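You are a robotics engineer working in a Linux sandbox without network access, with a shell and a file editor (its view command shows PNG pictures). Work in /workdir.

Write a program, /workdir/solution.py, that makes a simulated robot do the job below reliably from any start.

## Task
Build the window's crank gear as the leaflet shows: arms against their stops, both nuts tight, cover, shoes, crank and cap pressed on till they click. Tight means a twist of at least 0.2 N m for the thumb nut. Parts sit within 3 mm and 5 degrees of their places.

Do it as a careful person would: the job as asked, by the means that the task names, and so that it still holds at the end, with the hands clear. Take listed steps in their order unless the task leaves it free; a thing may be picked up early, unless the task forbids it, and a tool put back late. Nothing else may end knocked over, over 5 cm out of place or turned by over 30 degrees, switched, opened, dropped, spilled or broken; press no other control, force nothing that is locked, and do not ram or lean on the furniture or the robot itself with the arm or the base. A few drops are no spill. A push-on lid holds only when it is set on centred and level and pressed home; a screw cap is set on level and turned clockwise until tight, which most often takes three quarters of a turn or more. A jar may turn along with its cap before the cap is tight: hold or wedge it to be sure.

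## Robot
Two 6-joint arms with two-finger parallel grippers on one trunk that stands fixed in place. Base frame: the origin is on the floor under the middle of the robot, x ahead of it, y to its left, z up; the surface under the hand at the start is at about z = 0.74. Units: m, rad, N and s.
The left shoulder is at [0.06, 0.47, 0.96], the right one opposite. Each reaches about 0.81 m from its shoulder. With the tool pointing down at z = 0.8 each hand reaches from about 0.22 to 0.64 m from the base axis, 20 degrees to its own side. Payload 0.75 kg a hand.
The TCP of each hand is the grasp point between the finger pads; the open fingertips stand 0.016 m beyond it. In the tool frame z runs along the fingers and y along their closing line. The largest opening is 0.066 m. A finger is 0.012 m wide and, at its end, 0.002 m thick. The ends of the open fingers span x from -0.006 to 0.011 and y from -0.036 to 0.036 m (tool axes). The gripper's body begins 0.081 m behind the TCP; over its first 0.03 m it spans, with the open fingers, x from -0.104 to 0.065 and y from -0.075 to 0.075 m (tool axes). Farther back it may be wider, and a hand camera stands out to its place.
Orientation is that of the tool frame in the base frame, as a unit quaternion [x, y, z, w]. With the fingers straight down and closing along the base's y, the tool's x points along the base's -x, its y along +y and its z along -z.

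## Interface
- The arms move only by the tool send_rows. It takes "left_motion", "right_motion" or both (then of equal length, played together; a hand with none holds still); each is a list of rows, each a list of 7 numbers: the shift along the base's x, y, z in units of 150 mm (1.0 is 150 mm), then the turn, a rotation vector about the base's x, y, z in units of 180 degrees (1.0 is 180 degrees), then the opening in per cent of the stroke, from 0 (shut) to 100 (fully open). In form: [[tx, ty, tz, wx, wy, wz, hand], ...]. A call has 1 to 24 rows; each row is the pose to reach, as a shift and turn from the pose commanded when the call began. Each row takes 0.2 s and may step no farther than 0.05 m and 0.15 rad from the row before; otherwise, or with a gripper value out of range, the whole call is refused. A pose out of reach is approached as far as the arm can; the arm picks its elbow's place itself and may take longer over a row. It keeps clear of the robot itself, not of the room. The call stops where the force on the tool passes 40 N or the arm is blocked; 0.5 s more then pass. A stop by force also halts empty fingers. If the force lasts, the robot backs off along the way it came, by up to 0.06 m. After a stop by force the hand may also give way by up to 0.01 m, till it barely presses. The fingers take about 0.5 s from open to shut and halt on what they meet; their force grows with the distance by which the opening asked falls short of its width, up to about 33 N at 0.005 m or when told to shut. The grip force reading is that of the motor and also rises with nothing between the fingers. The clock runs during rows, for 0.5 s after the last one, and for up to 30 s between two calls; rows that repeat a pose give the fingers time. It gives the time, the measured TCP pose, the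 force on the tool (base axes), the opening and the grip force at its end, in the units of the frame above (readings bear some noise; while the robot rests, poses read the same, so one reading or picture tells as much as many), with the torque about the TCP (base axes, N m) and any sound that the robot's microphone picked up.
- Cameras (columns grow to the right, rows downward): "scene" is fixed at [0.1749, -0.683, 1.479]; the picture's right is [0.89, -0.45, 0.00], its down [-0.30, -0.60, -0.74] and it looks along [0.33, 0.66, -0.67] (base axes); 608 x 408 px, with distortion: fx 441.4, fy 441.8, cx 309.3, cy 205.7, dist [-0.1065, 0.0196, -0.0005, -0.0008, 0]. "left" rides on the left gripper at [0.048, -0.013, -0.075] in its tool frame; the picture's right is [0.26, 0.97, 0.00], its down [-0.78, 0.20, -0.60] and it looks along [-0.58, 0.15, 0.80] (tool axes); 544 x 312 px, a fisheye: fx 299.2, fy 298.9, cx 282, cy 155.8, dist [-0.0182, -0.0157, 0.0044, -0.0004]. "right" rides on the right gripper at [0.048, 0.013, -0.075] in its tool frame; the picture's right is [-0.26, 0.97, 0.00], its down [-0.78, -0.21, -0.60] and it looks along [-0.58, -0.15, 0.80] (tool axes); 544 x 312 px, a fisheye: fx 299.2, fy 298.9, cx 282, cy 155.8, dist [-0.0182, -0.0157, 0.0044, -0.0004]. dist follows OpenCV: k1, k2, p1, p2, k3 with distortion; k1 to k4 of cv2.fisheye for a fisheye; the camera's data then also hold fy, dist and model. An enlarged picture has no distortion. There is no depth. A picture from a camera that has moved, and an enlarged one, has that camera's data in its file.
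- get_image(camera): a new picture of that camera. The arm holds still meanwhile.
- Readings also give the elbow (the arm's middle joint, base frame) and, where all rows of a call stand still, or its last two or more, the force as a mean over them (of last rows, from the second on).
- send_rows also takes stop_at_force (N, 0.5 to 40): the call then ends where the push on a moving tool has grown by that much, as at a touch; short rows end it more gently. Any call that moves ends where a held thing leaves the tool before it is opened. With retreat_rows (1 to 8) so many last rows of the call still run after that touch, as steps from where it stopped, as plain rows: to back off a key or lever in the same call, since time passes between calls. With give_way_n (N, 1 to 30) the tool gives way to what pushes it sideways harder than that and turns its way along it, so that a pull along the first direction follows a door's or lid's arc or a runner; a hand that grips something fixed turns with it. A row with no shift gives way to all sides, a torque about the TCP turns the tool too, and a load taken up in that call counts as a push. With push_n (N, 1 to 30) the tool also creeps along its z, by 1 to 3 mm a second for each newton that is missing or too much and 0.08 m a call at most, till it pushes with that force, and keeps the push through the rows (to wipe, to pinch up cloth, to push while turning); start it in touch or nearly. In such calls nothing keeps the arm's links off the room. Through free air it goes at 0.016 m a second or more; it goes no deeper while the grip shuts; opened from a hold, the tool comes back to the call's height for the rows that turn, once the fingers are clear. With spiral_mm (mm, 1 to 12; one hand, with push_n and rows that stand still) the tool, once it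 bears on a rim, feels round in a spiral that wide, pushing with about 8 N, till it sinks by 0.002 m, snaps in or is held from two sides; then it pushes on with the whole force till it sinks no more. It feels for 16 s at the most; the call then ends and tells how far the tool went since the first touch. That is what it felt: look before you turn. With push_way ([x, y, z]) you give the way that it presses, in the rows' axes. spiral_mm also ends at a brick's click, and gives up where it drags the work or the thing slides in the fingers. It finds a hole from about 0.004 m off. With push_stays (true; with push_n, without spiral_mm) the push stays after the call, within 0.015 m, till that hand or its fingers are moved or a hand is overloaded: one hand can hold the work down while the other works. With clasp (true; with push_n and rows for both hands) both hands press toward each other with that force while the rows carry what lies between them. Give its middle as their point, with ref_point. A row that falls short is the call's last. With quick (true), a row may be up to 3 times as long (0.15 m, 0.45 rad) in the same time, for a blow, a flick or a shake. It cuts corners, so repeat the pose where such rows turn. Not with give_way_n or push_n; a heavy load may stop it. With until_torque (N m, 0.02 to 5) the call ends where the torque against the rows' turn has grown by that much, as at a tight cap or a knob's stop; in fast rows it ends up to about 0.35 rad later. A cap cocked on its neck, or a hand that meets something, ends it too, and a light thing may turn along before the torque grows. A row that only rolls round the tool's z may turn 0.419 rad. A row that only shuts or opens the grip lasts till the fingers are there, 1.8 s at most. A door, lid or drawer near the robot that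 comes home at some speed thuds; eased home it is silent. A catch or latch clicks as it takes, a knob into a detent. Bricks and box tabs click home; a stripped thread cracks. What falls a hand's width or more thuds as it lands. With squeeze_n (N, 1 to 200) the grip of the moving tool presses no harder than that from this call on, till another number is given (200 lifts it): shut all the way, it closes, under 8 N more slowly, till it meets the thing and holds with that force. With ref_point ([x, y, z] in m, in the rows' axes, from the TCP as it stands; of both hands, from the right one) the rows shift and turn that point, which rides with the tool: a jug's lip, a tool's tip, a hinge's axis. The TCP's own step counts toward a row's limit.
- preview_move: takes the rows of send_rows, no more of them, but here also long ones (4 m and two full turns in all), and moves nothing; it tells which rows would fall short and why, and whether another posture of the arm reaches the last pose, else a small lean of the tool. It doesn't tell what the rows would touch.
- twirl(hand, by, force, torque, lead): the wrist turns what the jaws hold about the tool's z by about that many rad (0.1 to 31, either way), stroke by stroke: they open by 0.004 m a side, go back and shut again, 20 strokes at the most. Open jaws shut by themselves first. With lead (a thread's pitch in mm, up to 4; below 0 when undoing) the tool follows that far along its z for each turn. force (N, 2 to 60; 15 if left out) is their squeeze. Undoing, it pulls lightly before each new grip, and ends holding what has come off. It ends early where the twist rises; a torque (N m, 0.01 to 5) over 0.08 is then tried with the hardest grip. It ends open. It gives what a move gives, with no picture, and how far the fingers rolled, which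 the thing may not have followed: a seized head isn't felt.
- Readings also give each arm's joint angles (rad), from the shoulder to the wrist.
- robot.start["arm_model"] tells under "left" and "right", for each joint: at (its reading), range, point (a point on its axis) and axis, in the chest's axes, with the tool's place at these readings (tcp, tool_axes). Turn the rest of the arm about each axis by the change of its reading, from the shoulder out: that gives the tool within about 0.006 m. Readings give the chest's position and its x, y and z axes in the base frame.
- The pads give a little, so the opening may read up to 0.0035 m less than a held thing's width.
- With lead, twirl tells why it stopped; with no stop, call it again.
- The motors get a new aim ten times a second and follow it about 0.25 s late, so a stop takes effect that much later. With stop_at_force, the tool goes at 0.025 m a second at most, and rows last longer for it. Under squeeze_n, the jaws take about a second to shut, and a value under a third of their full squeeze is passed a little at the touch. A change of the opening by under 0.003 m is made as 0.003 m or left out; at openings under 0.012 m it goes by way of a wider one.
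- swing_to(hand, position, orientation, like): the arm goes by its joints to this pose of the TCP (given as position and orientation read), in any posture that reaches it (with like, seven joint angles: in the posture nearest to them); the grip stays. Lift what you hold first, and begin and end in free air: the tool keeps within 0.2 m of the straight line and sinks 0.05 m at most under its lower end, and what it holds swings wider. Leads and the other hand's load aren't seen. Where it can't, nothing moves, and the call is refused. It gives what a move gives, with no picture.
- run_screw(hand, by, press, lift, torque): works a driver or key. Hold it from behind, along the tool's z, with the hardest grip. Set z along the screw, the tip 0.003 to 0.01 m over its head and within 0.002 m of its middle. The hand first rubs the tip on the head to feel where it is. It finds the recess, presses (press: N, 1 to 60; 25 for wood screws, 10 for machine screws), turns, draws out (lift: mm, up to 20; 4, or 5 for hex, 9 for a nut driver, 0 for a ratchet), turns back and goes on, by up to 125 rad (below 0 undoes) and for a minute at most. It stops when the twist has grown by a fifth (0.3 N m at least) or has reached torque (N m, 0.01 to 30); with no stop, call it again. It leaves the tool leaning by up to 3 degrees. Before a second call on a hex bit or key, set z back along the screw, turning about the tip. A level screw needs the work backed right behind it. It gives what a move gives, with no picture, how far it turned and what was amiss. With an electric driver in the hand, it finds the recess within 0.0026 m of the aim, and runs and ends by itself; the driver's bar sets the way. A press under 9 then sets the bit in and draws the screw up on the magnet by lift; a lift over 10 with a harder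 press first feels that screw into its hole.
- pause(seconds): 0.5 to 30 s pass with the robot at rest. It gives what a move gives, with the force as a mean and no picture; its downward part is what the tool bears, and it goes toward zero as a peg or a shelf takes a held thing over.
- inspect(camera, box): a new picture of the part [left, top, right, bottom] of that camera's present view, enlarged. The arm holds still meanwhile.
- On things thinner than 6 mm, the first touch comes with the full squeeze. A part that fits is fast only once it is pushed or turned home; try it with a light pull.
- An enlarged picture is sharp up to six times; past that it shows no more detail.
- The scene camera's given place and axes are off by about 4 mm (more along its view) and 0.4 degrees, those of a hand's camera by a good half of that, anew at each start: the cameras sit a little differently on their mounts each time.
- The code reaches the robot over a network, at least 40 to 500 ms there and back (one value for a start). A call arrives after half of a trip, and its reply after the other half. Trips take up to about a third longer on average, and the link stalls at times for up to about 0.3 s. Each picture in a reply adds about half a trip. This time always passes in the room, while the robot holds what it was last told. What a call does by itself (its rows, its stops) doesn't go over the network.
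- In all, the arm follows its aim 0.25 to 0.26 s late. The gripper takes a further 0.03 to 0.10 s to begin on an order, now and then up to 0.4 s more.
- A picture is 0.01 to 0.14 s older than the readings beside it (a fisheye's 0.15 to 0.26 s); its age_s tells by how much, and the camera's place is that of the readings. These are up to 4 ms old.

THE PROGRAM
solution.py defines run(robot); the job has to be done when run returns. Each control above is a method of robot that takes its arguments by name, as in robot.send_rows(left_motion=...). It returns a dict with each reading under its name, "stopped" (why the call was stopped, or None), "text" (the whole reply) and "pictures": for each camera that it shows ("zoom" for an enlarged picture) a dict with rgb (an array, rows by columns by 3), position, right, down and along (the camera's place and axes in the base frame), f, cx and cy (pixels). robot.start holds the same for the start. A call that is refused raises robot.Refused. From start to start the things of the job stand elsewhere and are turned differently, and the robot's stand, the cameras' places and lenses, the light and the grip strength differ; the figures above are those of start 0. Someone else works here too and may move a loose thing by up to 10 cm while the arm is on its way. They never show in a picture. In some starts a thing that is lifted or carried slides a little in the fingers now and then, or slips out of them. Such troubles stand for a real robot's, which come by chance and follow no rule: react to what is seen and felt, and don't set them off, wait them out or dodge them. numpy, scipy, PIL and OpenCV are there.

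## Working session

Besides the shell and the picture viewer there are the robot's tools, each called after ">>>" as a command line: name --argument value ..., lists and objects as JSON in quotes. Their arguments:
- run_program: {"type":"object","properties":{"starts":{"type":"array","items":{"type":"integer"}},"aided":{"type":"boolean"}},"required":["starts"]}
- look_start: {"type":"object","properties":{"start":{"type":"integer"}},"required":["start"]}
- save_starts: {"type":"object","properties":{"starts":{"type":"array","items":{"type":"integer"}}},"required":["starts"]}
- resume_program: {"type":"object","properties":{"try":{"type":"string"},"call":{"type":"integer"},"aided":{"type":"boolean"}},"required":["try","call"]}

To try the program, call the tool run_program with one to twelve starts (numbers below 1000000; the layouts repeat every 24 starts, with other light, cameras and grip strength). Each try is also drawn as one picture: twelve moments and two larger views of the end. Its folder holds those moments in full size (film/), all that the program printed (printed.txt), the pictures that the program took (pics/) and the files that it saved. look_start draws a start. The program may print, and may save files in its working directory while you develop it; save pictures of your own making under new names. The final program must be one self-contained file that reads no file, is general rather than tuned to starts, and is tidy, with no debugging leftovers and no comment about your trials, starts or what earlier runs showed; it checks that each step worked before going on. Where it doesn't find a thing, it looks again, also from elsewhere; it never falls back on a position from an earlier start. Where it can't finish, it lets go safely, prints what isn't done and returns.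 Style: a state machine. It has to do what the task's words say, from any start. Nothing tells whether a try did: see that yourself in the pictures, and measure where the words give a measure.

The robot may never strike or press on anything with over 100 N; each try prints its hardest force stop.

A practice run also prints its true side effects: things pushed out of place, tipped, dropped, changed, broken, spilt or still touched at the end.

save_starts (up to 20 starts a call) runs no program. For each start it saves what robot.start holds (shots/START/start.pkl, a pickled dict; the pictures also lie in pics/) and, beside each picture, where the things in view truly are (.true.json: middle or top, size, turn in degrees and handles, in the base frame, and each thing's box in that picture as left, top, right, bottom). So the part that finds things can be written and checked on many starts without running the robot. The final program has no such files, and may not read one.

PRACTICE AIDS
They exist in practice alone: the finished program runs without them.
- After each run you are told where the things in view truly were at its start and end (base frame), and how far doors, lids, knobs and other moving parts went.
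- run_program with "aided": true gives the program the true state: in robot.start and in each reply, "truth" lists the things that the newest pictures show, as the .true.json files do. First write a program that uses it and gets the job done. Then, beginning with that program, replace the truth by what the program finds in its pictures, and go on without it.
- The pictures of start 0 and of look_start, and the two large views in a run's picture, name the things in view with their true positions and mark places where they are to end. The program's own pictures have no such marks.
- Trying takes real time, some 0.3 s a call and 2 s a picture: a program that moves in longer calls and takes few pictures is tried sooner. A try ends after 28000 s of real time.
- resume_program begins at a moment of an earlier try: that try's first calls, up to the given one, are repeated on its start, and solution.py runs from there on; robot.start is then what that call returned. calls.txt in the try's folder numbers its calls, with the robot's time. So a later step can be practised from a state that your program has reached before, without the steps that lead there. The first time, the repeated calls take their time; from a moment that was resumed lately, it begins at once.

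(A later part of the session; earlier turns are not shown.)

```bash
cd /workdir; cat src/c_shapes.py; cat src/a_head.py
```

```text
# ---------------------------------------------------------------- the kit (mm, each thing's foot at z = 0)

PIVOT, POST, BORE, STOP = (24.4, 14), (66, -24), (-20.8, -22.7), (122, 2.2)
ARM_PIN, STOPPED = 110.1, 12.5           # the pin at the end of a toothed arm, and its y with the arm at its stop
PLATE_TOP, KNOB = 22, 60.3


def jig_shape():
    solids = [Prism(box(-150, 150, -49.1, 50.7), 0, 12),
              Prism(box(-81.8, 81.8, -42, 43.8), 12, PLATE_TOP, [(*BORE, 8.7)])]
    for s in (1, -1):
        solids += [Lathe(rod(3.95, PLATE_TOP, 45.5, 0.8), s * PIVOT[0], PIVOT[1]),
                   Lathe(rod(7.95, PLATE_TOP, 41.2), s * POST[0], POST[1]),
                   Lathe(rod(3.9, 41.2, 58, 0.8), s * POST[0], POST[1]),
                   Prism(box(*sorted([s * 118.1, s * 147.9]), -5.9, 35.7), 12, 23.5),
                   Lathe(rod(2.9, 23.5, 32.9, 0.6), s * STOP[0], STOP[1]),
                   Lathe(rod(4.05, 12, 12.8), s * 125.1, -29.5)]
    return Shape(*solids)


def arm_shape():
    teeth = [tooth(185.65 + 22.5 * k, [(20.2, 2.25), (24, 1.75), (26.3, 0.78)]) for k in range(-5, 5)]
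    edge = [(17, -10.2), (114.5, -7), (118, -5.5), (119.5, -2)]
    return Shape(Prism(sum(teeth, []) + arc(20.3, 290, 420, 14), 0, 8, [(0, 0, 8)]),
                 Prism(edge + [(x, -y) for x, y in edge[::-1]], 0, 4.1),
                 Prism(box(18.3, 85.1, -4, 4), 4.1, 9.2, (), 1.1), Lathe(rod(2.8, 4.1, 13.3, 0.6), ARM_PIN, 0))


def spindle_shape():
    teeth = [tooth(45 * k, [(8.3, 1.55), (12, 1.9), (14.5, 0.7)]) for k in range(8)]
    return Shape(Lathe([(0, 0), (3, 0), (4, 1), (4, 11.3), (0, 11.3)]), Prism(sum(teeth, []), 11.3, 19),
                 Lathe(rod(4.95, 19, 72, 1)))


def plate_shape():
    holes = [(s * x, y, 4.5) for x, y in (PIVOT, POST) for s in (1, -1)] + [(*BORE, 8.25)]
    return Shape(Prism(box(-84.1, 84.1, -41.1, 23.1), 0, 4.8, holes), Prism(box(2.5, 39.4, -21.5, -15.3), 4.8, 16.7))


def crank_shape():
    return Shape(Lathe(rod(12.1, 0, 14.2)), Lathe(rod(4, 14.2, 21, 0.7)),
                 Prism([(9, -7), (66.7, -5.1), (66.7, 5.1), (9, 7)], 0.4, 7.6),
                 Lathe([(0, 7.6), (3.85, 7.6), (4.15, 11.3), (8.5, 23.6), (7.8, 26.8), (5.7, 29.5), (0, 30.5)], KNOB, 0))


def turned(*corners):
    return Shape(Lathe(chamfered(*corners)))


class Kind:
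    """A sort of part. It looks the same again after a turn by its period (0: after any turn).

    Its rests are the ways in which it can lie: upright first, then tipped by (pitch, roll, spin) in degrees.
    A round one may also come to lean against something, and falls into each rest from a landing that is tipped farther."""

    def __init__(self, name, shape, colour, count=1, period=0.0, tipped=()):
        self.name, self.shape, self.colour, self.count, self.period = name, shape, np.array(colour), count, period
        self.rests = [self.lying(*angles) for angles in [(0, 0, 0), *tipped]]
        self.landings = self.rests if period else [self.lying(pitch, 0, 0) for pitch in (26, 104, 180)[:len(self.rests)]]
        self.leanings = [] if period else [self.lying(pitch, 0, 0) for pitch in (30, 60, 122, 150)[:4 if HEADLONG in tipped else 2]]
        self.turns = np.array([frame(axes=rot_z(a)) for a in np.arange(0, WHOLE - 1e-3, period or WHOLE / 48)])

    def lying(self, *angles):
        axes = Rotation.from_euler("YXZ", angles, degrees=True).as_matrix()
        return frame(-UP * (self.shape.sample @ axes[2]).min(), axes)

    def period_at(self, pose):
        """The turn about the upright after which it looks the same at this pose."""
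        return self.period if abs(pose[2, 2]) > 0.95 else WHOLE


WHOLE = 2 * np.pi
SIDEWAYS, HEADLONG = (90, 0, 0), (180, 0, 0)
JIG = Kind("jig", jig_shape(), (150, 130, 110), period=WHOLE)
BEARING = Kind("bearing", turned((4.4, 0), (8, 0, 0.5), (8, 12, 0.45), (4.4, 12, 0.9)), (85, 50, 24), tipped=[SIDEWAYS])
BUSHING = Kind("bushing", turned((4.45, 0), (10.8, 0), (10.8, 2), (7.5, 2), (7.5, 17.5, 0.4), (4.45, 17.5)),
               (135, 132, 118), 2, tipped=[(102, 0, 0), HEADLONG])
LEVER = Kind("toothed arm", arm_shape(), (120, 120, 120), 2, WHOLE)
RING = Kind("spacer ring", turned((8.1, 0), (13, 0, 0.45), (13, 8, 0.45), (8.1, 8, 0.4)), (45, 45, 45), 2,
            tipped=[SIDEWAYS])
SPINDLE = Kind("spindle", spindle_shape(), (62, 64, 58), period=WHOLE / 8, tipped=[(99.5, 0, 22.5)])
PLATE = Kind("top plate", plate_shape(), (145, 146, 146), period=WHOLE)
NUT = Kind("thumb nut", turned((4.5, 0), (8, 0), (8, 4.2), (12.53, 4.2), (12.53, 14.05), (4.5, 14.05)), (140, 108, 32), 2,
           tipped=[SIDEWAYS, HEADLONG])
COLLAR = Kind("collar", turned((5.4, 0), (7.75, 0, 0.9), (7.75, 5.3), (11.85, 5.3), (11.85, 13.9), (5.4, 13.9)),
              (135, 54, 45), tipped=[SIDEWAYS, HEADLONG])
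SHOE = Kind("shoe", turned((0, 9.5), (3.3, 9.5), (3.3, 0), (9, 0), (9, 13, 1), (0, 13)), (59, 97, 143), 2,
            tipped=[SIDEWAYS, HEADLONG])
COVER = Kind("cover", Shape(Prism(box(-83.9, 83.9, -40.9, 18.1), 0, 24, [(*BORE, 6.3)])), (180, 184, 180), period=WHOLE)
CRANK = Kind("crank", crank_shape(), (140, 143, 140), period=WHOLE, tipped=[(5.3, 85.5, 0), (5.3, -85.5, 0)])
CAP = Kind("cap", turned((0, 8), (4.5, 8), (4.5, 0), (11, 0), (11, 9.9), (6.5, 11.7), (0, 12.5)), (88, 90, 98),
           tipped=[SIDEWAYS, HEADLONG])
KINDS = [COVER, PLATE, LEVER, CRANK, SPINDLE, NUT, COLLAR, RING, CAP, BUSHING, SHOE, BEARING]
SNAPS = (COVER, SHOE, CRANK, CAP)
BOARD = Shape(Wire([[(-210.5, 0, 2), (210.5, 0, 2)], *([(x, 0, 2), (x, 125, 218.5)] for x in (-210.5, 210.5))]))


def finger_shape(opening):
    """Both fingers and their carriage in the tool's frame."""
    corners = np.array([(-1.6, -0.4, 16.5), (10.6, -0.4, 16.5), (-1.6, 2.5, 16.5), (10.6, 2.5, 16.5), (-28, 6.8, -56),
                        (33, 6.8, -56), (-25, 22, -42), (30, 22, -42), (-30, 22, -76), (33, 22, -76)]) * MM
    return Shape(*(Hull((corners + [0, opening / 2, 0]) * [1, s, 1]) for s in (1, -1)))


def finger_edges(opening):
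    """The edges of the fingers' inner faces that the hand's camera sees against the table."""
    y = 496.5 * opening - 0.1
    return Shape(Wire([[(x0, s * (y + y0), z0), (x1, s * (y + y1), z1)] for s in (1, -1) for x0, y0, z0, x1, y1, z1
                       in [(-1.63, 0.15, 14.5, -15.93, 4.18, -25), (-0.1, 0, 16, 4.5, 0, 16)]]))


def casing(low, high, step):
    """Points (mm) on those faces of a box on the hand that can come down on something."""
    grid = np.stack(np.meshgrid(*(np.linspace(a, b, 2 + int((b - a) / step)) for a, b in zip(low, high))), -1)
    return [p for p in grid.reshape(-1, 3) if p[2] == high[2] or p[0] in (low[0], high[0])]


def camera_points(outward):
    return np.array(casing((36, -13 * outward - 14, -100), (67, -13 * outward + 14, -73), 6)) * MM


@functools.cache
def hand_points(opening):
    """Points on the fingers and on the body of the hand, in the tool's frame."""
    points = []
    for z in (16.5, 14, 11, 7, 2, -4, -11, -19, -28, -38, -48, -58):
        back, front, thick = (np.interp(z, [-56, -42, 2.5, 16.5], sizes)
                              for sizes in ([-28, -23, -6.3, -1.4], [33, 28, 11.5, 10.3], [22, 22, 3.4, 2.3]))
        for x, y, side in itertools.product(np.linspace(back, front, 3 + int((front - back) / 8)), (0, thick), (1, -1)):
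            points.append((x, side * (opening / 2 / MM + y), z))
    return np.array(points + casing((-22, -78, -100), (22, 78, -76), 10) + casing((-132, -26, -150), (-68, 26, -92), 11)) * MM


FINGER_POINTS = int((hand_points(0)[:, 2] > -0.06).sum())
"""Builds the window crank gear of the leaflet with two arms."""
import collections
import contextlib
import functools
import itertools

import cv2
import numpy as np
from scipy.linalg import block_diag
from scipy.sparse.csgraph import dijkstra
from scipy.spatial import ConvexHull
from scipy.spatial.transform import Rotation

MM = 1e-3
TABLE = 0.74
MAT = 0.7 * MM                          # so much of a thing's foot is hidden in the mat
UP = np.array([0.0, 0.0, 1.0])


# ---------------------------------------------------------------- frames

def rot_y(a):
    c, s = np.cos(a), np.sin(a)
    return np.array([[c, 0, s], [0, 1, 0], [-s, 0, c]])


def rot_z(a):
    c, s = np.cos(a), np.sin(a)
    return np.array([[c, -s, 0], [s, c, 0], [0, 0, 1]])


def rot(vector):
    return cv2.Rodrigues(np.asarray(vector, float))[0]


def rotvec(matrix):
    return Rotation.from_matrix(matrix).as_rotvec()


def frame(place=(0, 0, 0), axes=None):
    T = np.eye(4)
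    T[:3, 3] = place
    if axes is not None:
        T[:3, :3] = axes
    return T


def inverse(T):
    return frame(-T[:3, :3].T @ T[:3, 3], T[:3, :3].T)


def carry(T, points):
    return np.asarray(points, float) @ T[:3, :3].T + T[:3, 3]


def nudged(T, twist):
    """T shifted by twist[:3] and turned about its own origin by twist[3:], in its parent's axes."""
    return frame(T[:3, 3] + twist[:3], rot(twist[3:]) @ T[:3, :3])


def gap(A, B):
    """The twist that takes B to A."""
    return np.r_[A[:3, 3] - B[:3, 3], rotvec(A[:3, :3] @ B[:3, :3].T)]


def raised(T, height):
    return frame(T[:3, 3] + UP * height, T[:3, :3])


def about(point, turn):
    """The frame that turns things by a rotation vector about a point."""
    return frame(point, rot(turn)) @ frame(-point)


def yaw_of(T):
    return np.arctan2(T[1, 0], T[0, 0])


def wrap(angle, period=2 * np.pi):
    return (angle + period / 2) % period - period / 2


def norm(v):
    return np.linalg.norm(v, axis=-1)


def unit(v):
    return v / (norm(v)[..., None] + 1e-12)
```

```bash
cd /workdir; cat src/h_plan.py
```

```text
# ---------------------------------------------------------------- choosing grasps

LEANS = (-25, -10, 0, 10, 17, 24, 30, 35, 40, 45, 50)
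NEVER = 1e3
DETOUR = 4.5


class Grasp:
    """The tool's pose on a part, the part's width between the fingers, and a price for using it.

    Only a firm grasp is good for fitting the part."""

    def __init__(self, kind, pose, width, play, price, firm=True):
        self.kind, self.pose, self.width, self.price, self.firm = kind, pose, width, price, firm
        self.opening, self.release = min(STROKE, width + 2 * play), min(STROKE, width + 2 * min(play, 0.004))
        self.leeway = np.array([4 if kind in (LEVER, PLATE, COVER) else 1.5, 2.2,
                                1.4 if kind in (LEVER, RING, BEARING) else 2]) * MM
        self.dip = 12 * MM * (kind is COVER)
        self.points = np.vstack([hand_points(width), hand_points(self.opening)[:FINGER_POINTS]])

    def fits(self):
        points = np.vstack([hand_points(self.opening), camera_points(1), camera_points(-1)])
        return self.kind.shape.distance(carry(self.pose, points)).min() > -0.2 * MM


def grasps_at(kind, x, y, floor, width, headings=(0,), play=6, price=0.0, tip=TOE, leans=LEANS):
    """Grasps (mm, degrees) that close level through an upright line, with the fingertips just above a floor."""
    found = []
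    for heading, lean in itertools.product(np.radians(headings), np.radians(leans)):
        axes = attitude(heading, lean)
        below = (tip @ axes.T)[2] - (hand_points(0)[:FINGER_POINTS] @ axes.T)[:, 2].min()
        pose = frame(np.array([x, y, floor]) * MM + below * UP - axes @ tip, axes)
        found.append(Grasp(kind, pose, width * MM, play * MM, price))
    return found


def tipping_grasps(kind, point, width, closing=(0, 1, 0), count=24):
    """Grasps (mm) from all round a closing line through a point, by which a part can be tipped over or upright."""
    found = []
    for angle in np.arange(count) * WHOLE / count:
        along = rot(angle * np.array(closing)) @ np.roll(closing, 1)
        axes = np.c_[np.cross(closing, along), closing, along]
        found.append(Grasp(kind, frame(np.array(point) * MM - axes @ (TOE - 3 * MM * UP), axes), width * MM, 5 * MM, 2, False))
    return found


def fitting(grasps):
    return [grasp for grasp in grasps if grasp.fits]


@functools.cache
def grasps_of(kind):
    def rounded(floor, middle, width, play=6):
        return grasps_at(kind, 0, 0, floor, width, play=play) + tipping_grasps(kind, (0, 0, middle), width)

    both, phases = (0, 180), np.arange(0, 45, 7.5)
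    return fitting({
        BEARING: lambda: rounded(5, 7, 16),
        BUSHING: lambda: rounded(6, 11, 15),
        RING: lambda: rounded(0.8, 6, 25.9),
        NUT: lambda: rounded(3.5, 7, 24.9),
        COLLAR: lambda: rounded(4.5, 7.3, 23.7, 4.5),
        SHOE: lambda: rounded(3, 7, 18),
        CAP: lambda: rounded(1.5, 5.5, 22.2),
        LEVER: lambda: [g for x in (36, 55, 75) for g in grasps_at(kind, x, 0, 4.4, 8, both, 4, (x - 36) / 20)]
        + [g for s in (1, -1) for g in grasps_at(kind, -1.9, -2.3 * s, 2, 46.4, np.add(both, 140.6 * s), 4, 6)],
        SPINDLE: lambda: grasps_at(kind, 0, 0, 36, 9.9, phases)
        + grasps_at(kind, 0, 0, 42, 9.9, [22.5], price=4, leans=(-44, -47, -50, -53))
        + tipping_grasps(kind, (0, 0, 34), 9.9, rot_z(np.pi / 8)[:, 1]),
        PLATE: lambda: grasps_at(kind, 21, -18.4, 7, 37, (90, -90), 4) + grasps_at(kind, 21, -18.4, 7, 6.2, both, price=4),
        COVER: lambda: [g for x in (-20, 0, 20) for g in grasps_at(kind, x, -11.4, 13, 59, both, price=abs(x) / 20)],
        CRANK: lambda: grasps_at(kind, 0, 0, 2.5, 24, np.add.outer(both, np.arange(-30, 31, 15)).ravel())
        + [g for s in (1, -1) for g in tipping_grasps(kind, (KNOB, 0, 23), 17, (s, 0, 0), 48)
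           + tipping_grasps(kind, (30, 0, 4), 7.2, (0, 0, s))],
    }[kind]())


@functools.cache
def presses_of(kind):
    """Poses of the fingertips on top of a part, for pressing it home."""
    around, edge = np.arange(0, 360, 15), np.array([9, 0, 16]) * MM
    floor, width, headings = {SHOE: (14, 0, [0]), CAP: (13.5, 0, [0]), CRANK: (15.2, 13, around)}[kind]
    return fitting(grasps_at(kind, 0, 0, floor, width, headings, 0, tip=edge))


@functools.cache
def nudges_of(kind):
    """Grasps by which a fitted part can be turned where it is."""
    if kind in (LEVER, CRANK):
        x, floor, width = (ARM_PIN, 6, 5.6) if kind is LEVER else (KNOB, 17, 17)
        return fitting(grasps_at(kind, x, 0, floor, width, np.arange(0, 360, 15), 5))
    return [grasp for grasp in grasps_of(kind) if grasp.firm]


class Terrain:
    """How high things stand on the table, grown sideways by several margins.

    The boards are the leaning leaflets of this station and of its neighbours."""

    MARGINS = ((1.5, NEVER), (3, 4), (6, 1), (10, 0.3))
    STAND = Shape(Prism(box(-278, -233, 7, 53), 0, 30))
    SLOPE = np.array([(x, y - 3, 1.75 * y) for y in range(0, 130, 2) for x in range(-214, 215, 2)]) * MM

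    def __init__(self, jig, board, parts):
        self.jig = jig.pose
        heights = self.relief([carry(jig.pose, self.STAND.cloud), *(part.cloud for part in (jig, *parts))])
        self.floor = np.maximum(cv2.morphologyEx(heights, cv2.MORPH_CLOSE, np.ones((3, 3))), TABLE)
        boards = [board, *(jig.pose @ frame([x, 0.14, 0]) for x in (-0.603, 0.577))]
        heights = np.maximum(heights, self.relief([carry(pose, self.SLOPE) for pose in boards]))
        self.heights = [cv2.dilate(heights, cv2.getStructuringElement(cv2.MORPH_ELLIPSE, (int(2 * margin) | 1,) * 2))
                        for margin, _ in self.MARGINS]
        self.wide = cv2.dilate(self.heights[-1], np.ones((21, 21)))

    def relief(self, clouds):
        points, heights = np.vstack(clouds), np.zeros(((BENCH[1] - BENCH[0]) / MM).astype(int) + 1, np.float32)
        np.maximum.at(heights, self.cells(points), (points[:, 2] + 0.5 * MM).astype(np.float32))
        return heights

    @staticmethod
    def cells(points):
        spots = ((np.clip(points[..., :2], *BENCH) - BENCH[0]) / MM).astype(int)
        return spots[..., 0], spots[..., 1]

    def walls(self, points):
        """How high the things of the stations on either side may stand at these points."""
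        x, y, _ = np.moveaxis(carry(inverse(self.jig), points), -1, 0)
        return TABLE + np.clip(3 * (np.abs(x) - 0.31), 0, np.where(y > -0.125, 0.12, 0.065)) * (y < 0.115)

    def ground(self, points):
        """The heights at which these points can be carried."""
        return np.clip(np.maximum(self.wide[self.cells(points)], self.walls(points)) + 0.016, TABLE + 0.029, TABLE + 0.14)

    def crowding(self, points):
        """A price for how near the points come to things."""
        cells, z = self.cells(points), points[..., 2]
        price = NEVER * ((z.min(-1) < TABLE - 0.5 * MM) | near_body(points))
        for heights, (_, toll) in zip(self.heights, self.MARGINS):
            price = np.maximum(price, toll * (z < heights[cells]).any(-1))
        return price + np.maximum(self.walls(points) - z, 0).max(-1) / 0.015

    def cuts(self, lines):
        """Whether something stands in these lines of sight."""
        return (lines[..., 2] < self.heights[-1][self.cells(lines)]).any(-1)

    def clearance(self, points):
        return (points[:, 2] - self.floor[self.cells(points)]).min()

    def levels(self, region):
        """The heights within a region on which something could have come to lie, each with the box round it."""
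        (i0, i1), (j0, j1) = self.cells(region)
        floor = self.floor[i0:i1, j0:j1]
        steps = np.ceil((floor - TABLE - 1e-3) / 0.009)
        for step in np.unique(steps[steps > 0]):
            cells = np.argwhere(steps == step)
            if len(cells) > 150:
                yield np.median(floor[steps == step]), BENCH[0] + (np.array([cells.min(0), cells.max(0)]) + [i0, j0]) * MM

    def rooms(self, places, radius):
        """At which of these places a thing of a radius could lie, and at which it could lean against something."""
        around, cells, level = np.ones((2 * int(0.7 * radius / MM) + 1,) * 2), self.cells(places), places[..., 2]
        low, high = (spread_out(self.floor, around)[cells] - level for spread_out in (cv2.erode, cv2.dilate))
        return (low < 0.005) & (high > -0.005), (low < 0.005) & (high > 0.003) & (high - low > 0.003)

    def settled(self, part, eye):
        """The part as it would come to rest on what is under it, keeping its place as seen from the eye."""
        slopes = np.array(list(itertools.product(np.arange(-0.4, 0.41, 0.025), repeat=2)))
        pose, shape = part.pose, part.kind.shape
        for _ in range(2):
            points, centre = carry(pose, shape.sample), carry(pose, shape.cloud.mean(0))
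            lifts = (self.floor[self.cells(points)] - points[:, 2] - slopes @ (points - centre)[:, :2].T).max(1)
            best = np.argmin(lifts + 0.003 * norm(slopes))
            shift = (eye - centre) * lifts[best] / (eye[2] - centre[2])
            pose = frame(centre + shift, rot([slopes[best, 1], -slopes[best, 0], 0])) @ frame(-centre) @ pose
        return Part(part.kind, pose, part.merit)


def strain(q):
    """A price for postures in which the arm moves unevenly or nears a joint's end."""
    price = (np.maximum(1.05 - q[..., 2], 0) / 0.27) ** 2 + (q[..., 3] / 1.3) ** 2 + (q[..., 5] / 2.3) ** 4
    for excess, scale in ((0.75 - q[..., 2], 0.12), (q[..., 2] - 2.2, 0.3), (0.55 - q[..., 4], 0.2), (q[..., 1] - 1.14, 0.04)):
        price += (np.maximum(excess, 0) / scale) ** 2
    return np.where(usable(q), price, NEVER)


def lean_of(tools):
    return np.arctan2(-tools[..., 2, 0], -tools[..., 2, 2])


def tool_prices(arms, tools, grasp, terrain, headroom):
    """For each arm, the price of having the tool at each of these poses and of coming down to it."""
    prices = np.full((len(arms), len(tools)), NEVER)
    down = np.flatnonzero((tools[:, 2, 2] < -0.55) & (np.abs(tools[:, 2, 1]) < 0.45))
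    if len(down):
        T, lean = tools[down], lean_of(tools[down])
        above = T + headroom * np.outer([0, 0, 1, 0], [0, 0, 0, 1])
        prices[:, down] = [np.maximum(strain(arm.joints(T)), 0.6 * strain(arm.joints(above))) for arm in arms]
        prices[:, down] += 0.5 * (((lean - 0.15) / 0.6) ** 2 + (lean < -0.05)) + (np.maximum(lean - 0.6, 0) / 0.17) ** 2
        prices[:, down] += 4 * np.abs(T[:, 2, 1])
    reached = np.flatnonzero(prices.min(0) < NEVER / 2)
    if len(reached):
        axes, places = np.swapaxes(tools[reached, :3, :3], 1, 2), tools[reached, None, :3, 3]
        crowding = terrain.crowding(grasp.points @ axes + places)
        for row, arm in zip(prices, arms):
            sight = np.outer([0.85, 0.7, 0.55, 0.4], arm.mount[:3, 3]) @ axes + places
            row[reached] += np.maximum(crowding, terrain.crowding(arm.camera @ axes + places)) + 3 * terrain.cuts(sight)
    return prices


class Holds:
    """For each arm and grasp, the price of holding a part at a pose, and the best turn of the part for it."""

    def __init__(self, arms, grasps, pose, terrain, headroom=0.04):
        self.arms, self.grasps, posed = arms, grasps, pose @ grasps[0].kind.turns
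        prices = np.stack([tool_prices(arms, posed @ g.pose, g, terrain, headroom) + g.price / 2 for g in grasps], 1)
        self.prices, self.poses = prices.min(2), posed[prices.argmin(2)]

    def to(self, goal, tolls=0):
        """The cheapest carry from this pose to that of other holds."""
        prices = self.prices + goal.prices + tolls
        best = np.unravel_index(prices.argmin(), prices.shape)
        return Move(self.arms[best[0]], self.grasps[best[1]], self.poses[best], goal.poses[best], prices[best])


class Move:
    """One carry: which arm takes the part by which grasp, and the part's pose before and after.

    One that ends on the mat has a rest: the pose in which the part will lie once it is let go."""

    def __init__(self, arm, grasp, start, goal, price):
        self.arm, self.grasp, self.start, self.goal, self.price, self.rest = arm, grasp, start, goal, price, None


def free_spots(kind, way, terrain, shunned):
    """Frames on the mat in front of the jig where a part could be set down this way, away from the shunned places."""
    spots, period = [], kind.period_at(way)
    for x, y, yaw in np.random.default_rng(0).uniform([-0.22, -0.235, 0], [0.22, -0.065, period], (1500, 3)):
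        spot = terrain.jig @ frame([x, y, 0], rot_z(yaw)) @ frame(-carry(way, kind.shape.middle) * [1, 1, 0])
        points = carry(spot @ way, kind.shape.sample)
        across, along, _ = carry(inverse(terrain.jig), points).T
        if (along.min() > -0.255 and np.abs(across).max() < 0.27 and not terrain.heights[-1][terrain.cells(points)].any()
                and all(norm(points - place).min() > 0.09 for place in shunned)):
            spots.append(spot)
            if len(spots) == (60 if period else 30):
                break
    return spots


def route(part, start, goal, terrain, tolls, shunned=()):
    """The first of the carries that take a part from its holds to those of its seat, and the price of them all.

    That carry ends on the mat where the part has to be turned, tipped, handed to the other arm or taken from a shunned place."""
    def stop(spot, landing, rest):
        arrival = Holds(start.arms, start.grasps, spot @ landing, terrain)
        return arrival, arrival if rest is landing else Holds(start.arms, start.grasps, spot @ rest, terrain), spot @ rest

    kind, move = part.kind, start.to(goal, tolls)
    if not shunned and move.price < DETOUR + 1.5:
        return move, move.price
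    ways = [kind.rests[:1] * 2] if part.pose[2, 2] > 0.95 else zip(kind.landings, kind.rests)
    stops = [stop(spot, *way) for way in ways for spot in free_spots(kind, way[0], terrain, shunned)]
    nodes = [(start, start, None), *stops, (goal, goal, None)]
    arrivals, departures = (np.array([node[k].prices.ravel() for node in nodes]) for k in (0, 1))
    hops = np.array([(arrivals + row).min(1) for row in departures + np.ravel(tolls)]) + DETOUR
    hops[:, 1:-1] += [3 * DETOUR * (kind is SPINDLE and rest[2, 2] > 0.95) for _, _, rest in stops]
    hops[0, -1] += NEVER * bool(shunned)
    totals, onward = dijkstra(hops.T, indices=len(nodes) - 1, return_predecessors=True)
    move = start.to(nodes[onward[0]][0], tolls)
    move.rest = nodes[onward[0]][2]
    return move, totals[0] - DETOUR


# ---------------------------------------------------------------- the leaflet

class Seat:
    """A part's place in the jig (mm, degrees) and how it gets there.

    The part engages at each of its gates above its place, and the fingers can bring it down to drop above it.
    Its guide is the seat of the loose part that it goes onto, with the point on that part at which they first meet.
    It is fast when it needs no more pressing or screwing, and done when it has also been seen in its place."""

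    def __init__(self, kind, place, z, gates, drop=0, yaw=0, guide=None):
        self.kind, self.pose = kind, frame(np.array([*place, z]) * MM, rot_z(np.radians(yaw)))
        self.gates, self.drop, self.guide = np.array(gates) * MM, drop * MM, guide
        self.part, self.fast, self.done, self.presses = None, kind not in (NUT, *SNAPS), False, 0


def mirrored(place):
    return -place[0], place[1]


def leaflet():
    """The seats in the order of the leaflet."""
    pivots, posts, pins = ((p, mirrored(p)) for p in (PIVOT, POST, (PIVOT[0] + ARM_PIN, STOPPED)))
    levers = [Seat(LEVER, pivots[0], 24, [15.5], yaw=0.3), Seat(LEVER, pivots[1], 24, [15.5], yaw=179.7)]
    spindle = Seat(SPINDLE, BORE, 14, [10], yaw=71.5)
    top = (spindle, (0, 0, 72))
    crank = Seat(CRANK, BORE, 74, [12], yaw=29.5, guide=top)
    return [Seat(BEARING, BORE, 12, [10], 5), *(Seat(BUSHING, p, 22, [23.5]) for p in pivots),
            *levers,
            *(Seat(RING, p, 32, [7.5], 1) for p in pivots), spindle,
            Seat(PLATE, (0, 0), 41.2, [44.8, 16.8], guide=top),
            *(Seat(NUT, p, 46, [12]) for p in posts), Seat(COLLAR, BORE, 41, [45, 5], 2, guide=top),
            Seat(COVER, (0, 0), 46, [18], guide=top),
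            *(Seat(SHOE, p, 28, [9.3], guide=(lever, (ARM_PIN, 0, 13))) for p, lever in zip(pins, levers)),
            crank,
            Seat(CAP, BORE, 89.2, [5.8], guide=(crank, (0, 0, 21)))]
```

```bash
cd /workdir; ls runs | grep 025; for s in 74 80; do echo == $s; awk '/kind=cover/{f=1} f' runs/025_start$s/notes.txt | cut -c1-190 | head -75; done
```

```text
025_start72
025_start73
025_start74
025_start75
025_start76
025_start77
025_start78
025_start79
025_start80
025_start81
025_start82
025_start83
== 74
28 91s review kind=cover score=0.69 poorest=0.49 twist=[-0.0 0.5 0.9 -2.3 -1.6 0.4]
28 91s ===== kind=bearing moves=[('right', 1.3)] lean=23.95
28 @fetch
31 98s take score=0.72 twist=[-2.3 -6.2 0.9 -0.7 -0.2 0.0] swell=3.6m
33 100s take score=0.70 twist=[-2.2 -6.6 2.0 -0.2 1.4 -0.0] swell=6.3m
38 107s take score=0.70 twist=[-1.9 -6.9 2.5 -1.3 3.1 -0.0] swell=6.7m
38 107s landed miss=[0.5 1.4 -0.1]
39 109s closed width=[14.8] want=16.0m
41 111s study score=0.69 twist=[0.6 0.1 -0.2 2.2 10.2 -0.0] lscore=0.69 width=[14.8]
41 @fit
43 116s sight score=0.72 twist=[-0.1 0.4 0.4 -0.5 0.8 0.4] count=500
43 116s study score=0.79 twist=[-0.1 -0.6 -0.5 -0.1 -2.6 -0.0] lscore=0.79 width=[14.8]
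45 119s sight score=0.71 twist=[-0.0 0.1 0.1 -0.5 0.1 0.2] count=500
45 119s study score=0.77 twist=[-0.0 -0.6 -0.5 1.4 -1.7 -0.0] lscore=0.77 width=[14.8]
50 128s peck spot=[0.0 0.0] was=[-0.8 -0.0 0.2] now=[-0.3 0.3 -0.7] force=[-3.6 -6.0 3.5]
51 130s peck spot=[0.0 0.0] was=[-0.3 0.3 -0.7] now=[1.8 -0.7 -3.2] force=[-9.0 -8.9 1.0]
51 130s down planned=5.5m off=[0.0 0.0 6.8 1.3 -6.2 0.6] force=[-9.0 -8.9 1.0]
52 132s down planned=2.0m off=[0.1 -0.0 4.6 -2.7 4.1 0.7] force=[-11.8 -10.8 4.2]
53 134s down planned=-1.0m off=[0.4 -0.1 4.5 -2.2 3.6 0.6] force=[-8.4 -7.5 9.4]
55 @check
56 138s sight score=0.71 twist=[0.1 -0.0 0.1 0.1 0.1 -0.6] count=500
56 138s check score=0.72 twist=[-0.0 0.0 -0.1 -7.7 1.8 -0.0] misfit=0.46
56 @choose
56 @pick
56 @look
71 177s spot score=0.82 poorest=0.78 twist=[1.8 0.1 -0.6 -1.7 -2.0 -0.0] misfit=0.41 ev=[92, 20] flip=False
71 177s review kind=crank score=0.83 poorest=0.75 twist=[1.1 1.7 -0.3 -0.9 0.8 -2.1]
71 177s review kind=spindle score=0.76 poorest=0.72 twist=[1.1 2.5 -0.7 0.9 -2.6 4.2]
71 177s review kind=collar score=0.82 poorest=0.75 twist=[1.6 -0.2 -0.6 -0.2 0.7 -0.0]
71 177s ===== kind=bushing moves=[('left', 4.1)] lean=35.15
71 @fetch
74 184s take score=0.85 twist=[-0.3 0.1 1.5 1.7 -0.3 0.0] swell=2.8m
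76 186s take score=0.76 twist=[0.3 0.9 1.4 -1.8 -2.9 -0.0] swell=1.1m
81 194s take score=0.70 twist=[0.7 1.2 1.2 1.1 -1.5 0.0] swell=0.3m
81 194s landed miss=[-0.8 -0.6 0.4]
82 196s closed width=[13.6] want=15.0m
84 198s study score=0.70 twist=[-0.3 0.0 0.1 -11.6 -1.8 0.0] lscore=0.70 width=[13.6]
84 @fit
86 203s sight score=0.76 twist=[0.0 -0.3 0.1 -1.4 1.7 0.7] count=500
86 203s study score=0.75 twist=[-0.1 0.3 -0.0 -5.0 12.6 -0.0] lscore=0.76 width=[13.6]
88 205s sight score=0.76 twist=[-0.2 -0.1 0.1 0.5 -0.2 1.1] count=500
88 205s study score=0.76 twist=[-0.1 0.2 -0.0 -6.1 9.7 -0.0] lscore=0.76 width=[13.6]
93 214s peck spot=[0.0 0.0] was=[-0.9 0.8 -0.2] now=[-0.0 0.6 -0.8] force=[2.0 -1.8 3.1]
94 216s peck spot=[0.0 0.0] was=[-0.0 0.6 -0.8] now=[1.6 0.1 -1.3] force=[-2.2 2.9 2.8]
95 216s sight score=0.80 twist=[-0.1 0.0 0.3 0.2 -0.4 1.4] count=500
95 216s study score=0.68 twist=[-0.0 0.2 -0.0 -7.9 14.4 -0.0] lscore=0.69 width=[13.6]
100 227s peck spot=[-0.2 -0.2] was=[-1.3 -1.3 0.4] now=[-0.5 -1.0 -0.5] force=[-1.9 2.1 2.9]
101 229s peck spot=[-0.2 -0.2] was=[-0.5 -1.0 -0.5] now=[1.5 0.6 -2.0] force=[-11.6 9.9 1.8]
102 229s sight score=0.81 twist=[-0.3 -0.1 -0.0 0.6 0.2 0.1] count=500
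102 229s study score=0.70 twist=[0.0 0.2 -0.1 -8.2 16.2 0.0] lscore=0.70 width=[13.6]
107 240s peck spot=[-0.5 0.0] was=[-0.6 -0.1 2.0] now=[-0.1 -0.1 -0.9] force=[-1.8 0.0 3.3]
108 242s peck spot=[-0.5 0.0] was=[-0.1 -0.1 -0.9] now=[1.5 0.1 -0.7] force=[-4.6 3.7 2.3]
109 242s sight score=0.81 twist=[0.3 0.0 -0.0 -0.2 -0.9 0.7] count=500
109 242s study score=0.71 twist=[-0.0 0.3 -0.0 -11.9 12.1 -0.0] lscore=0.71 width=[13.6]
114 253s peck spot=[-0.8 0.0] was=[-2.6 -0.4 -0.4] now=[-0.9 -0.1 -0.5] force=[-3.1 1.6 3.7]
115 255s peck spot=[-0.8 0.0] was=[-0.9 -0.1 -0.5] now=[0.4 0.1 -1.5] force=[-9.7 9.4 2.1]
116 256s peck spot=[-0.8 0.0] was=[0.4 0.1 -1.5] now=[1.3 0.3 -3.7] force=[-10.8 10.4 1.5]
116 256s down planned=18.5m off=[0.0 0.0 19.8 2.8 0.2 -1.3] force=[-10.8 10.4 1.5]
117 258s down planned=15.0m off=[1.1 -0.3 17.9 -1.3 1.4 -2.5] force=[-0.5 -1.0 3.9]
118 260s down planned=11.5m off=[1.0 0.1 12.8 0.3 2.2 -0.1] force=[-11.7 10.9 2.9]
119 261s down planned=8.0m off=[1.1 0.4 10.8 1.6 1.6 0.1] force=[-8.2 7.3 3.3]
120 263s down planned=4.5m off=[1.3 -0.1 8.0 -0.4 1.5 1.0] force=[-8.4 8.0 4.5]
121 264s down planned=1.0m off=[2.2 -0.1 6.5 -3.4 -4.1 -0.2] force=[-3.0 2.3 4.6]
122 266s down planned=-2.5m off=[2.2 -0.3 4.7 -4.3 -3.6 1.1] force=[-3.4 3.5 5.0]
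123 266s sight score=0.76 twist=[-0.2 0.1 -0.1 -0.2 0.4 -0.3] count=500
123 266s study score=0.63 twist=[-0.4 0.8 -0.2 14.3 20.6 0.0] lscore=0.65 width=[13.0]
128 276s peck spot=[0.0 0.0] was=[1.9 0.2 4.6] now=[1.8 -0.0 1.3] force=[-0.3 -0.1 4.2]
129 276s sight score=0.75 twist=[0.1 0.1 0.3 -0.3 -0.2 0.1] count=500
129 276s study score=0.62 twist=[-0.3 0.8 -0.3 8.1 12.5 0.0] lscore=0.64 width=[13.0]
134 287s peck spot=[0.0 0.0] was=[1.7 0.0 2.9] now=[1.8 0.0 1.8] force=[-5.6 6.1 3.2]
135 287s sight score=0.76 twist=[-0.0 0.1 -0.1 -0.1 0.1 0.0] count=500
135 287s study score=0.62 twist=[-0.3 0.7 -0.2 8.9 24.2 -0.0] lscore=0.62 width=[13.0]
140 298s peck spot=[0.0 0.0] was=[1.5 0.3 5.6] now=[1.9 0.1 0.4] force=[1.0 -2.1 2.8]
141 298s sight score=0.75 twist=[-0.1 -0.1 0.1 -0.3 -0.4 0.2] count=500
141 298s study score=0.61 twist=[-0.2 0.6 -0.2 0.0 14.7 -0.0] lscore=0.61 width=[13.0]
== 80
750 1563s ===== kind=cover moves=[('left', 1.6)] lean=24.08
750 @fetch
752 1566s take score=0.96 twist=[-0.2 0.7 0.1 1.4 -0.3 1.2] swell=0.2m
754 1568s take score=0.93 twist=[-0.5 0.6 0.2 1.8 -1.4 -0.2] swell=0.3m
760 1578s take score=0.92 twist=[-0.2 0.7 0.5 2.2 -2.4 0.4] swell=0.4m
760 1578s landed miss=[-1.4 -1.9 -0.6]
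761 1580s closed width=[58.3] want=59.0m
763 1582s study score=0.91 twist=[0.0 -0.3 -0.4 1.3 1.7 -1.2] lscore=0.91 width=[58.3]
763 @fit
765 1586s sight 
765 1586s study score=0.78 twist=[0.0 -0.3 -0.4 1.4 2.8 -1.2] lscore=0.78 width=[58.3]
767 1588s sight 
767 1588s study score=0.79 twist=[0.0 -0.3 -0.4 1.0 1.8 -1.1] lscore=0.79 width=[58.3]
767 1588s guide score=0 twist=[0.0 0.0 0.0 0.0 0.0 0.0] count=0 aside=[0.0 0.0 72.0]
772 1597s peck spot=[0.0 0.0] was=[-2.1 -3.2 -0.1] now=[0.5 -3.2 0.0] force=[-6.8 3.9 4.8]
773 1599s peck spot=[0.0 0.0] was=[0.5 -3.2 0.0] now=[2.1 -0.5 0.2] force=[-8.9 8.1 4.1]
775 1601s sight 
775 1601s study score=0.80 twist=[0.0 -0.3 -0.4 1.8 2.5 -1.3] lscore=0.80 width=[58.3]
775 1601s guide score=0 twist=[0.0 0.0 0.0 0.0 0.0 0.0] count=0 aside=[0.0 0.0 72.0]
780 1610s peck spot=[0.0 0.0] was=[-0.2 0.7 0.3] now=[0.4 0.4 -2.0] force=[0.1 -0.1 2.0]
781 1612s peck spot=[0.0 0.0] was=[0.4 0.4 -2.0] now=[1.8 1.0 -3.4] force=[-4.0 3.6 1.0]
781 1612s down planned=13.5m off=[1.8 1.0 14.6 -6.1 -6.9 -2.0] force=[-4.0 3.6 1.0]
782 1614s down planned=10.0m off=[1.0 0.1 10.6 -4.2 -6.4 -5.1] force=[2.7 -1.6 2.8]
783 1616s down planned=6.5m off=[0.7 -0.8 6.3 -2.6 -2.2 -4.9] force=[-2.7 2.2 0.5]
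784 1617s down planned=3.0m off=[1.5 -0.1 4.2 -5.7 -6.1 -3.6] force=[1.7 -1.8 1.1]
785 1618s down planned=-0.5m off=[0.9 0.6 1.5 -6.5 -6.6 -3.0] force=[-1.1 0.9 3.9]
786 1620s down planned=-4.0m off=[1.1 0.7 1.4 -6.9 -7.8 -3.7] force=[1.7 0.7 6.2]
790 1628s centre off=[0.1 -0.2 1.6 0.8 -3.7 -3.1]
791 1631s press want=8 off=[-0.6 0.0 -0.9 17.4 -22.1 -9.3] force=[-0.6 -0.7 10.4] clicks=0
792 1633s press want=11 off=[-0.8 0.1 -0.9 30.9 -29.4 -18.8] force=[-2.1 -1.0 11.2] clicks=0
793 1634s event text=['heard: snap']
793 1634s press want=14 off=[-0.8 -0.1 -1.3 39.8 -40.4 -25.0] force=[1.4 -3.8 14.7] clicks=1
796 @check
797 1641s sight score=0.69 twist=[-0.1 0.1 -0.2 1.0 -0.3 -0.3] count=192
797 1641s check score=0.89 twist=[0.4 -0.1 0.9 0.8 -11.2 -24.1] misfit=0.48
797 @choose
797 @pick
797 @look
801 1656s spot score=0.76 poorest=0.74 twist=[-0.3 -0.8 -0.7 0.2 -1.3 0.0] misfit=0.46 ev=[48, 35] flip=False
801 1656s ===== kind=shoe moves=[('right', 1.2)] lean=24.01
801 @fetch
804 1661s take score=0.82 twist=[0.8 0.8 -0.3 -0.3 1.0 -0.0] swell=-1.5m
806 1663s take score=0.80 twist=[0.6 0.6 0.0 0.3 1.2 -0.0] swell=-0.3m
811 1670s take score=0.77 twist=[0.5 0.4 -0.2 1.8 2.2 -0.0] swell=-0.7m
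811 1670s landed miss=[0.5 0.1 0.3]
812 1672s closed width=[16.5] want=18.0m
814 1674s study score=0.76 twist=[0.4 -0.2 -0.1 -2.7 -9.6 0.0] lscore=0.77 width=[16.5]
814 @fit
816 1678s sight score=0.76 twist=[-0.2 -0.1 -0.4 0.1 0.8 -0.9] count=449
816 1678s study score=0.81 twist=[0.3 0.3 -0.3 7.7 -4.9 0.0] lscore=0.81 width=[16.5]
818 1680s sight score=0.73 twist=[0.0 -0.0 -0.2 0.6 0.3 -0.6] count=446
818 1680s study score=0.79 twist=[0.3 0.2 -0.3 6.3 -7.1 0.0] lscore=0.80 width=[16.5]
818 1680s guide score=0.67 twist=[0.2 -0.1 0.0 1.6 -2.8 6.4] count=352 aside=[1.0 -0.1 8.8]
823 1689s peck spot=[0.0 0.0] was=[-0.4 -0.7 1.4] now=[0.2 0.4 -0.6] force=[1.7 1.0 1.8]
824 1691s peck spot=[0.0 0.0] was=[0.2 0.4 -0.6] now=[2.1 -0.7 -1.5] force=[-8.1 -7.2 2.5]
826 1693s sight score=0.76 twist=[0.1 -0.0 -0.0 0.5 -0.1 -0.1] count=438
826 1693s study score=0.80 twist=[0.3 0.2 -0.3 7.3 -5.8 0.0] lscore=0.80 width=[16.5]
826 1693s guide score=0.69 twist=[0.1 0.1 0.1 0.2 -1.9 1.9] count=149 aside=[0.4 0.1 9.1]
831 1703s peck spot=[-0.5 0.0] was=[-0.6 0.2 1.4] now=[-0.4 -0.1 -1.3] force=[0.3 -1.7 2.6]
832 1705s peck spot=[-0.5 0.0] was=[-0.4 -0.1 -1.3] now=[0.9 0.1 -3.3] force=[-11.0 -7.7 1.8]
832 1705s down planned=4.8m off=[0.0 0.0 6.0 6.8 -1.6 -0.2] force=[-11.0 -7.7 1.8]
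833 1706s down planned=1.3m off=[0.3 -0.5 1.5 3.3 -2.2 -0.8] force=[-9.8 -9.2 1.4]
834 1708s down planned=-2.2m off=[1.6 -1.5 1.1 6.8 -8.4 -2.9] force=[-6.7 -6.2 3.8]
835 1710s down planned=-5.7m off=[2.4 -2.4 1.2 9.6 -13.2 -0.9] force=[-1.2 -3.3 7.7]
836 1712s press want=8 off=[-0.6 -0.6 -0.1 -9.9 -6.5 11.5] force=[-4.5 -4.2 11.3] clicks=0
837 1714s press want=11 off=[-0.5 -0.8 -0.3 -12.3 -7.9 13.1] force=[2.4 1.9 13.2] clicks=0
838 1716s event text=['heard: snap']
838 1716s press want=14 off=[-0.6 -0.7 -1.4 -21.8 -9.5 20.4] force=[-3.9 -2.5 15.7] clicks=1
841 1722s swing turn=-54.3m left=-6.6m
843 @check
844 1726s sight score=0.74 twist=[0.1 -0.1 -0.2 -0.3 -0.0 -0.1] count=500
844 1726s check score=0.73 twist=[0.3 0.3 0.3 15.0 3.0 -0.0] misfit=0.43
844 @choose
844 @pick
844 @look
```

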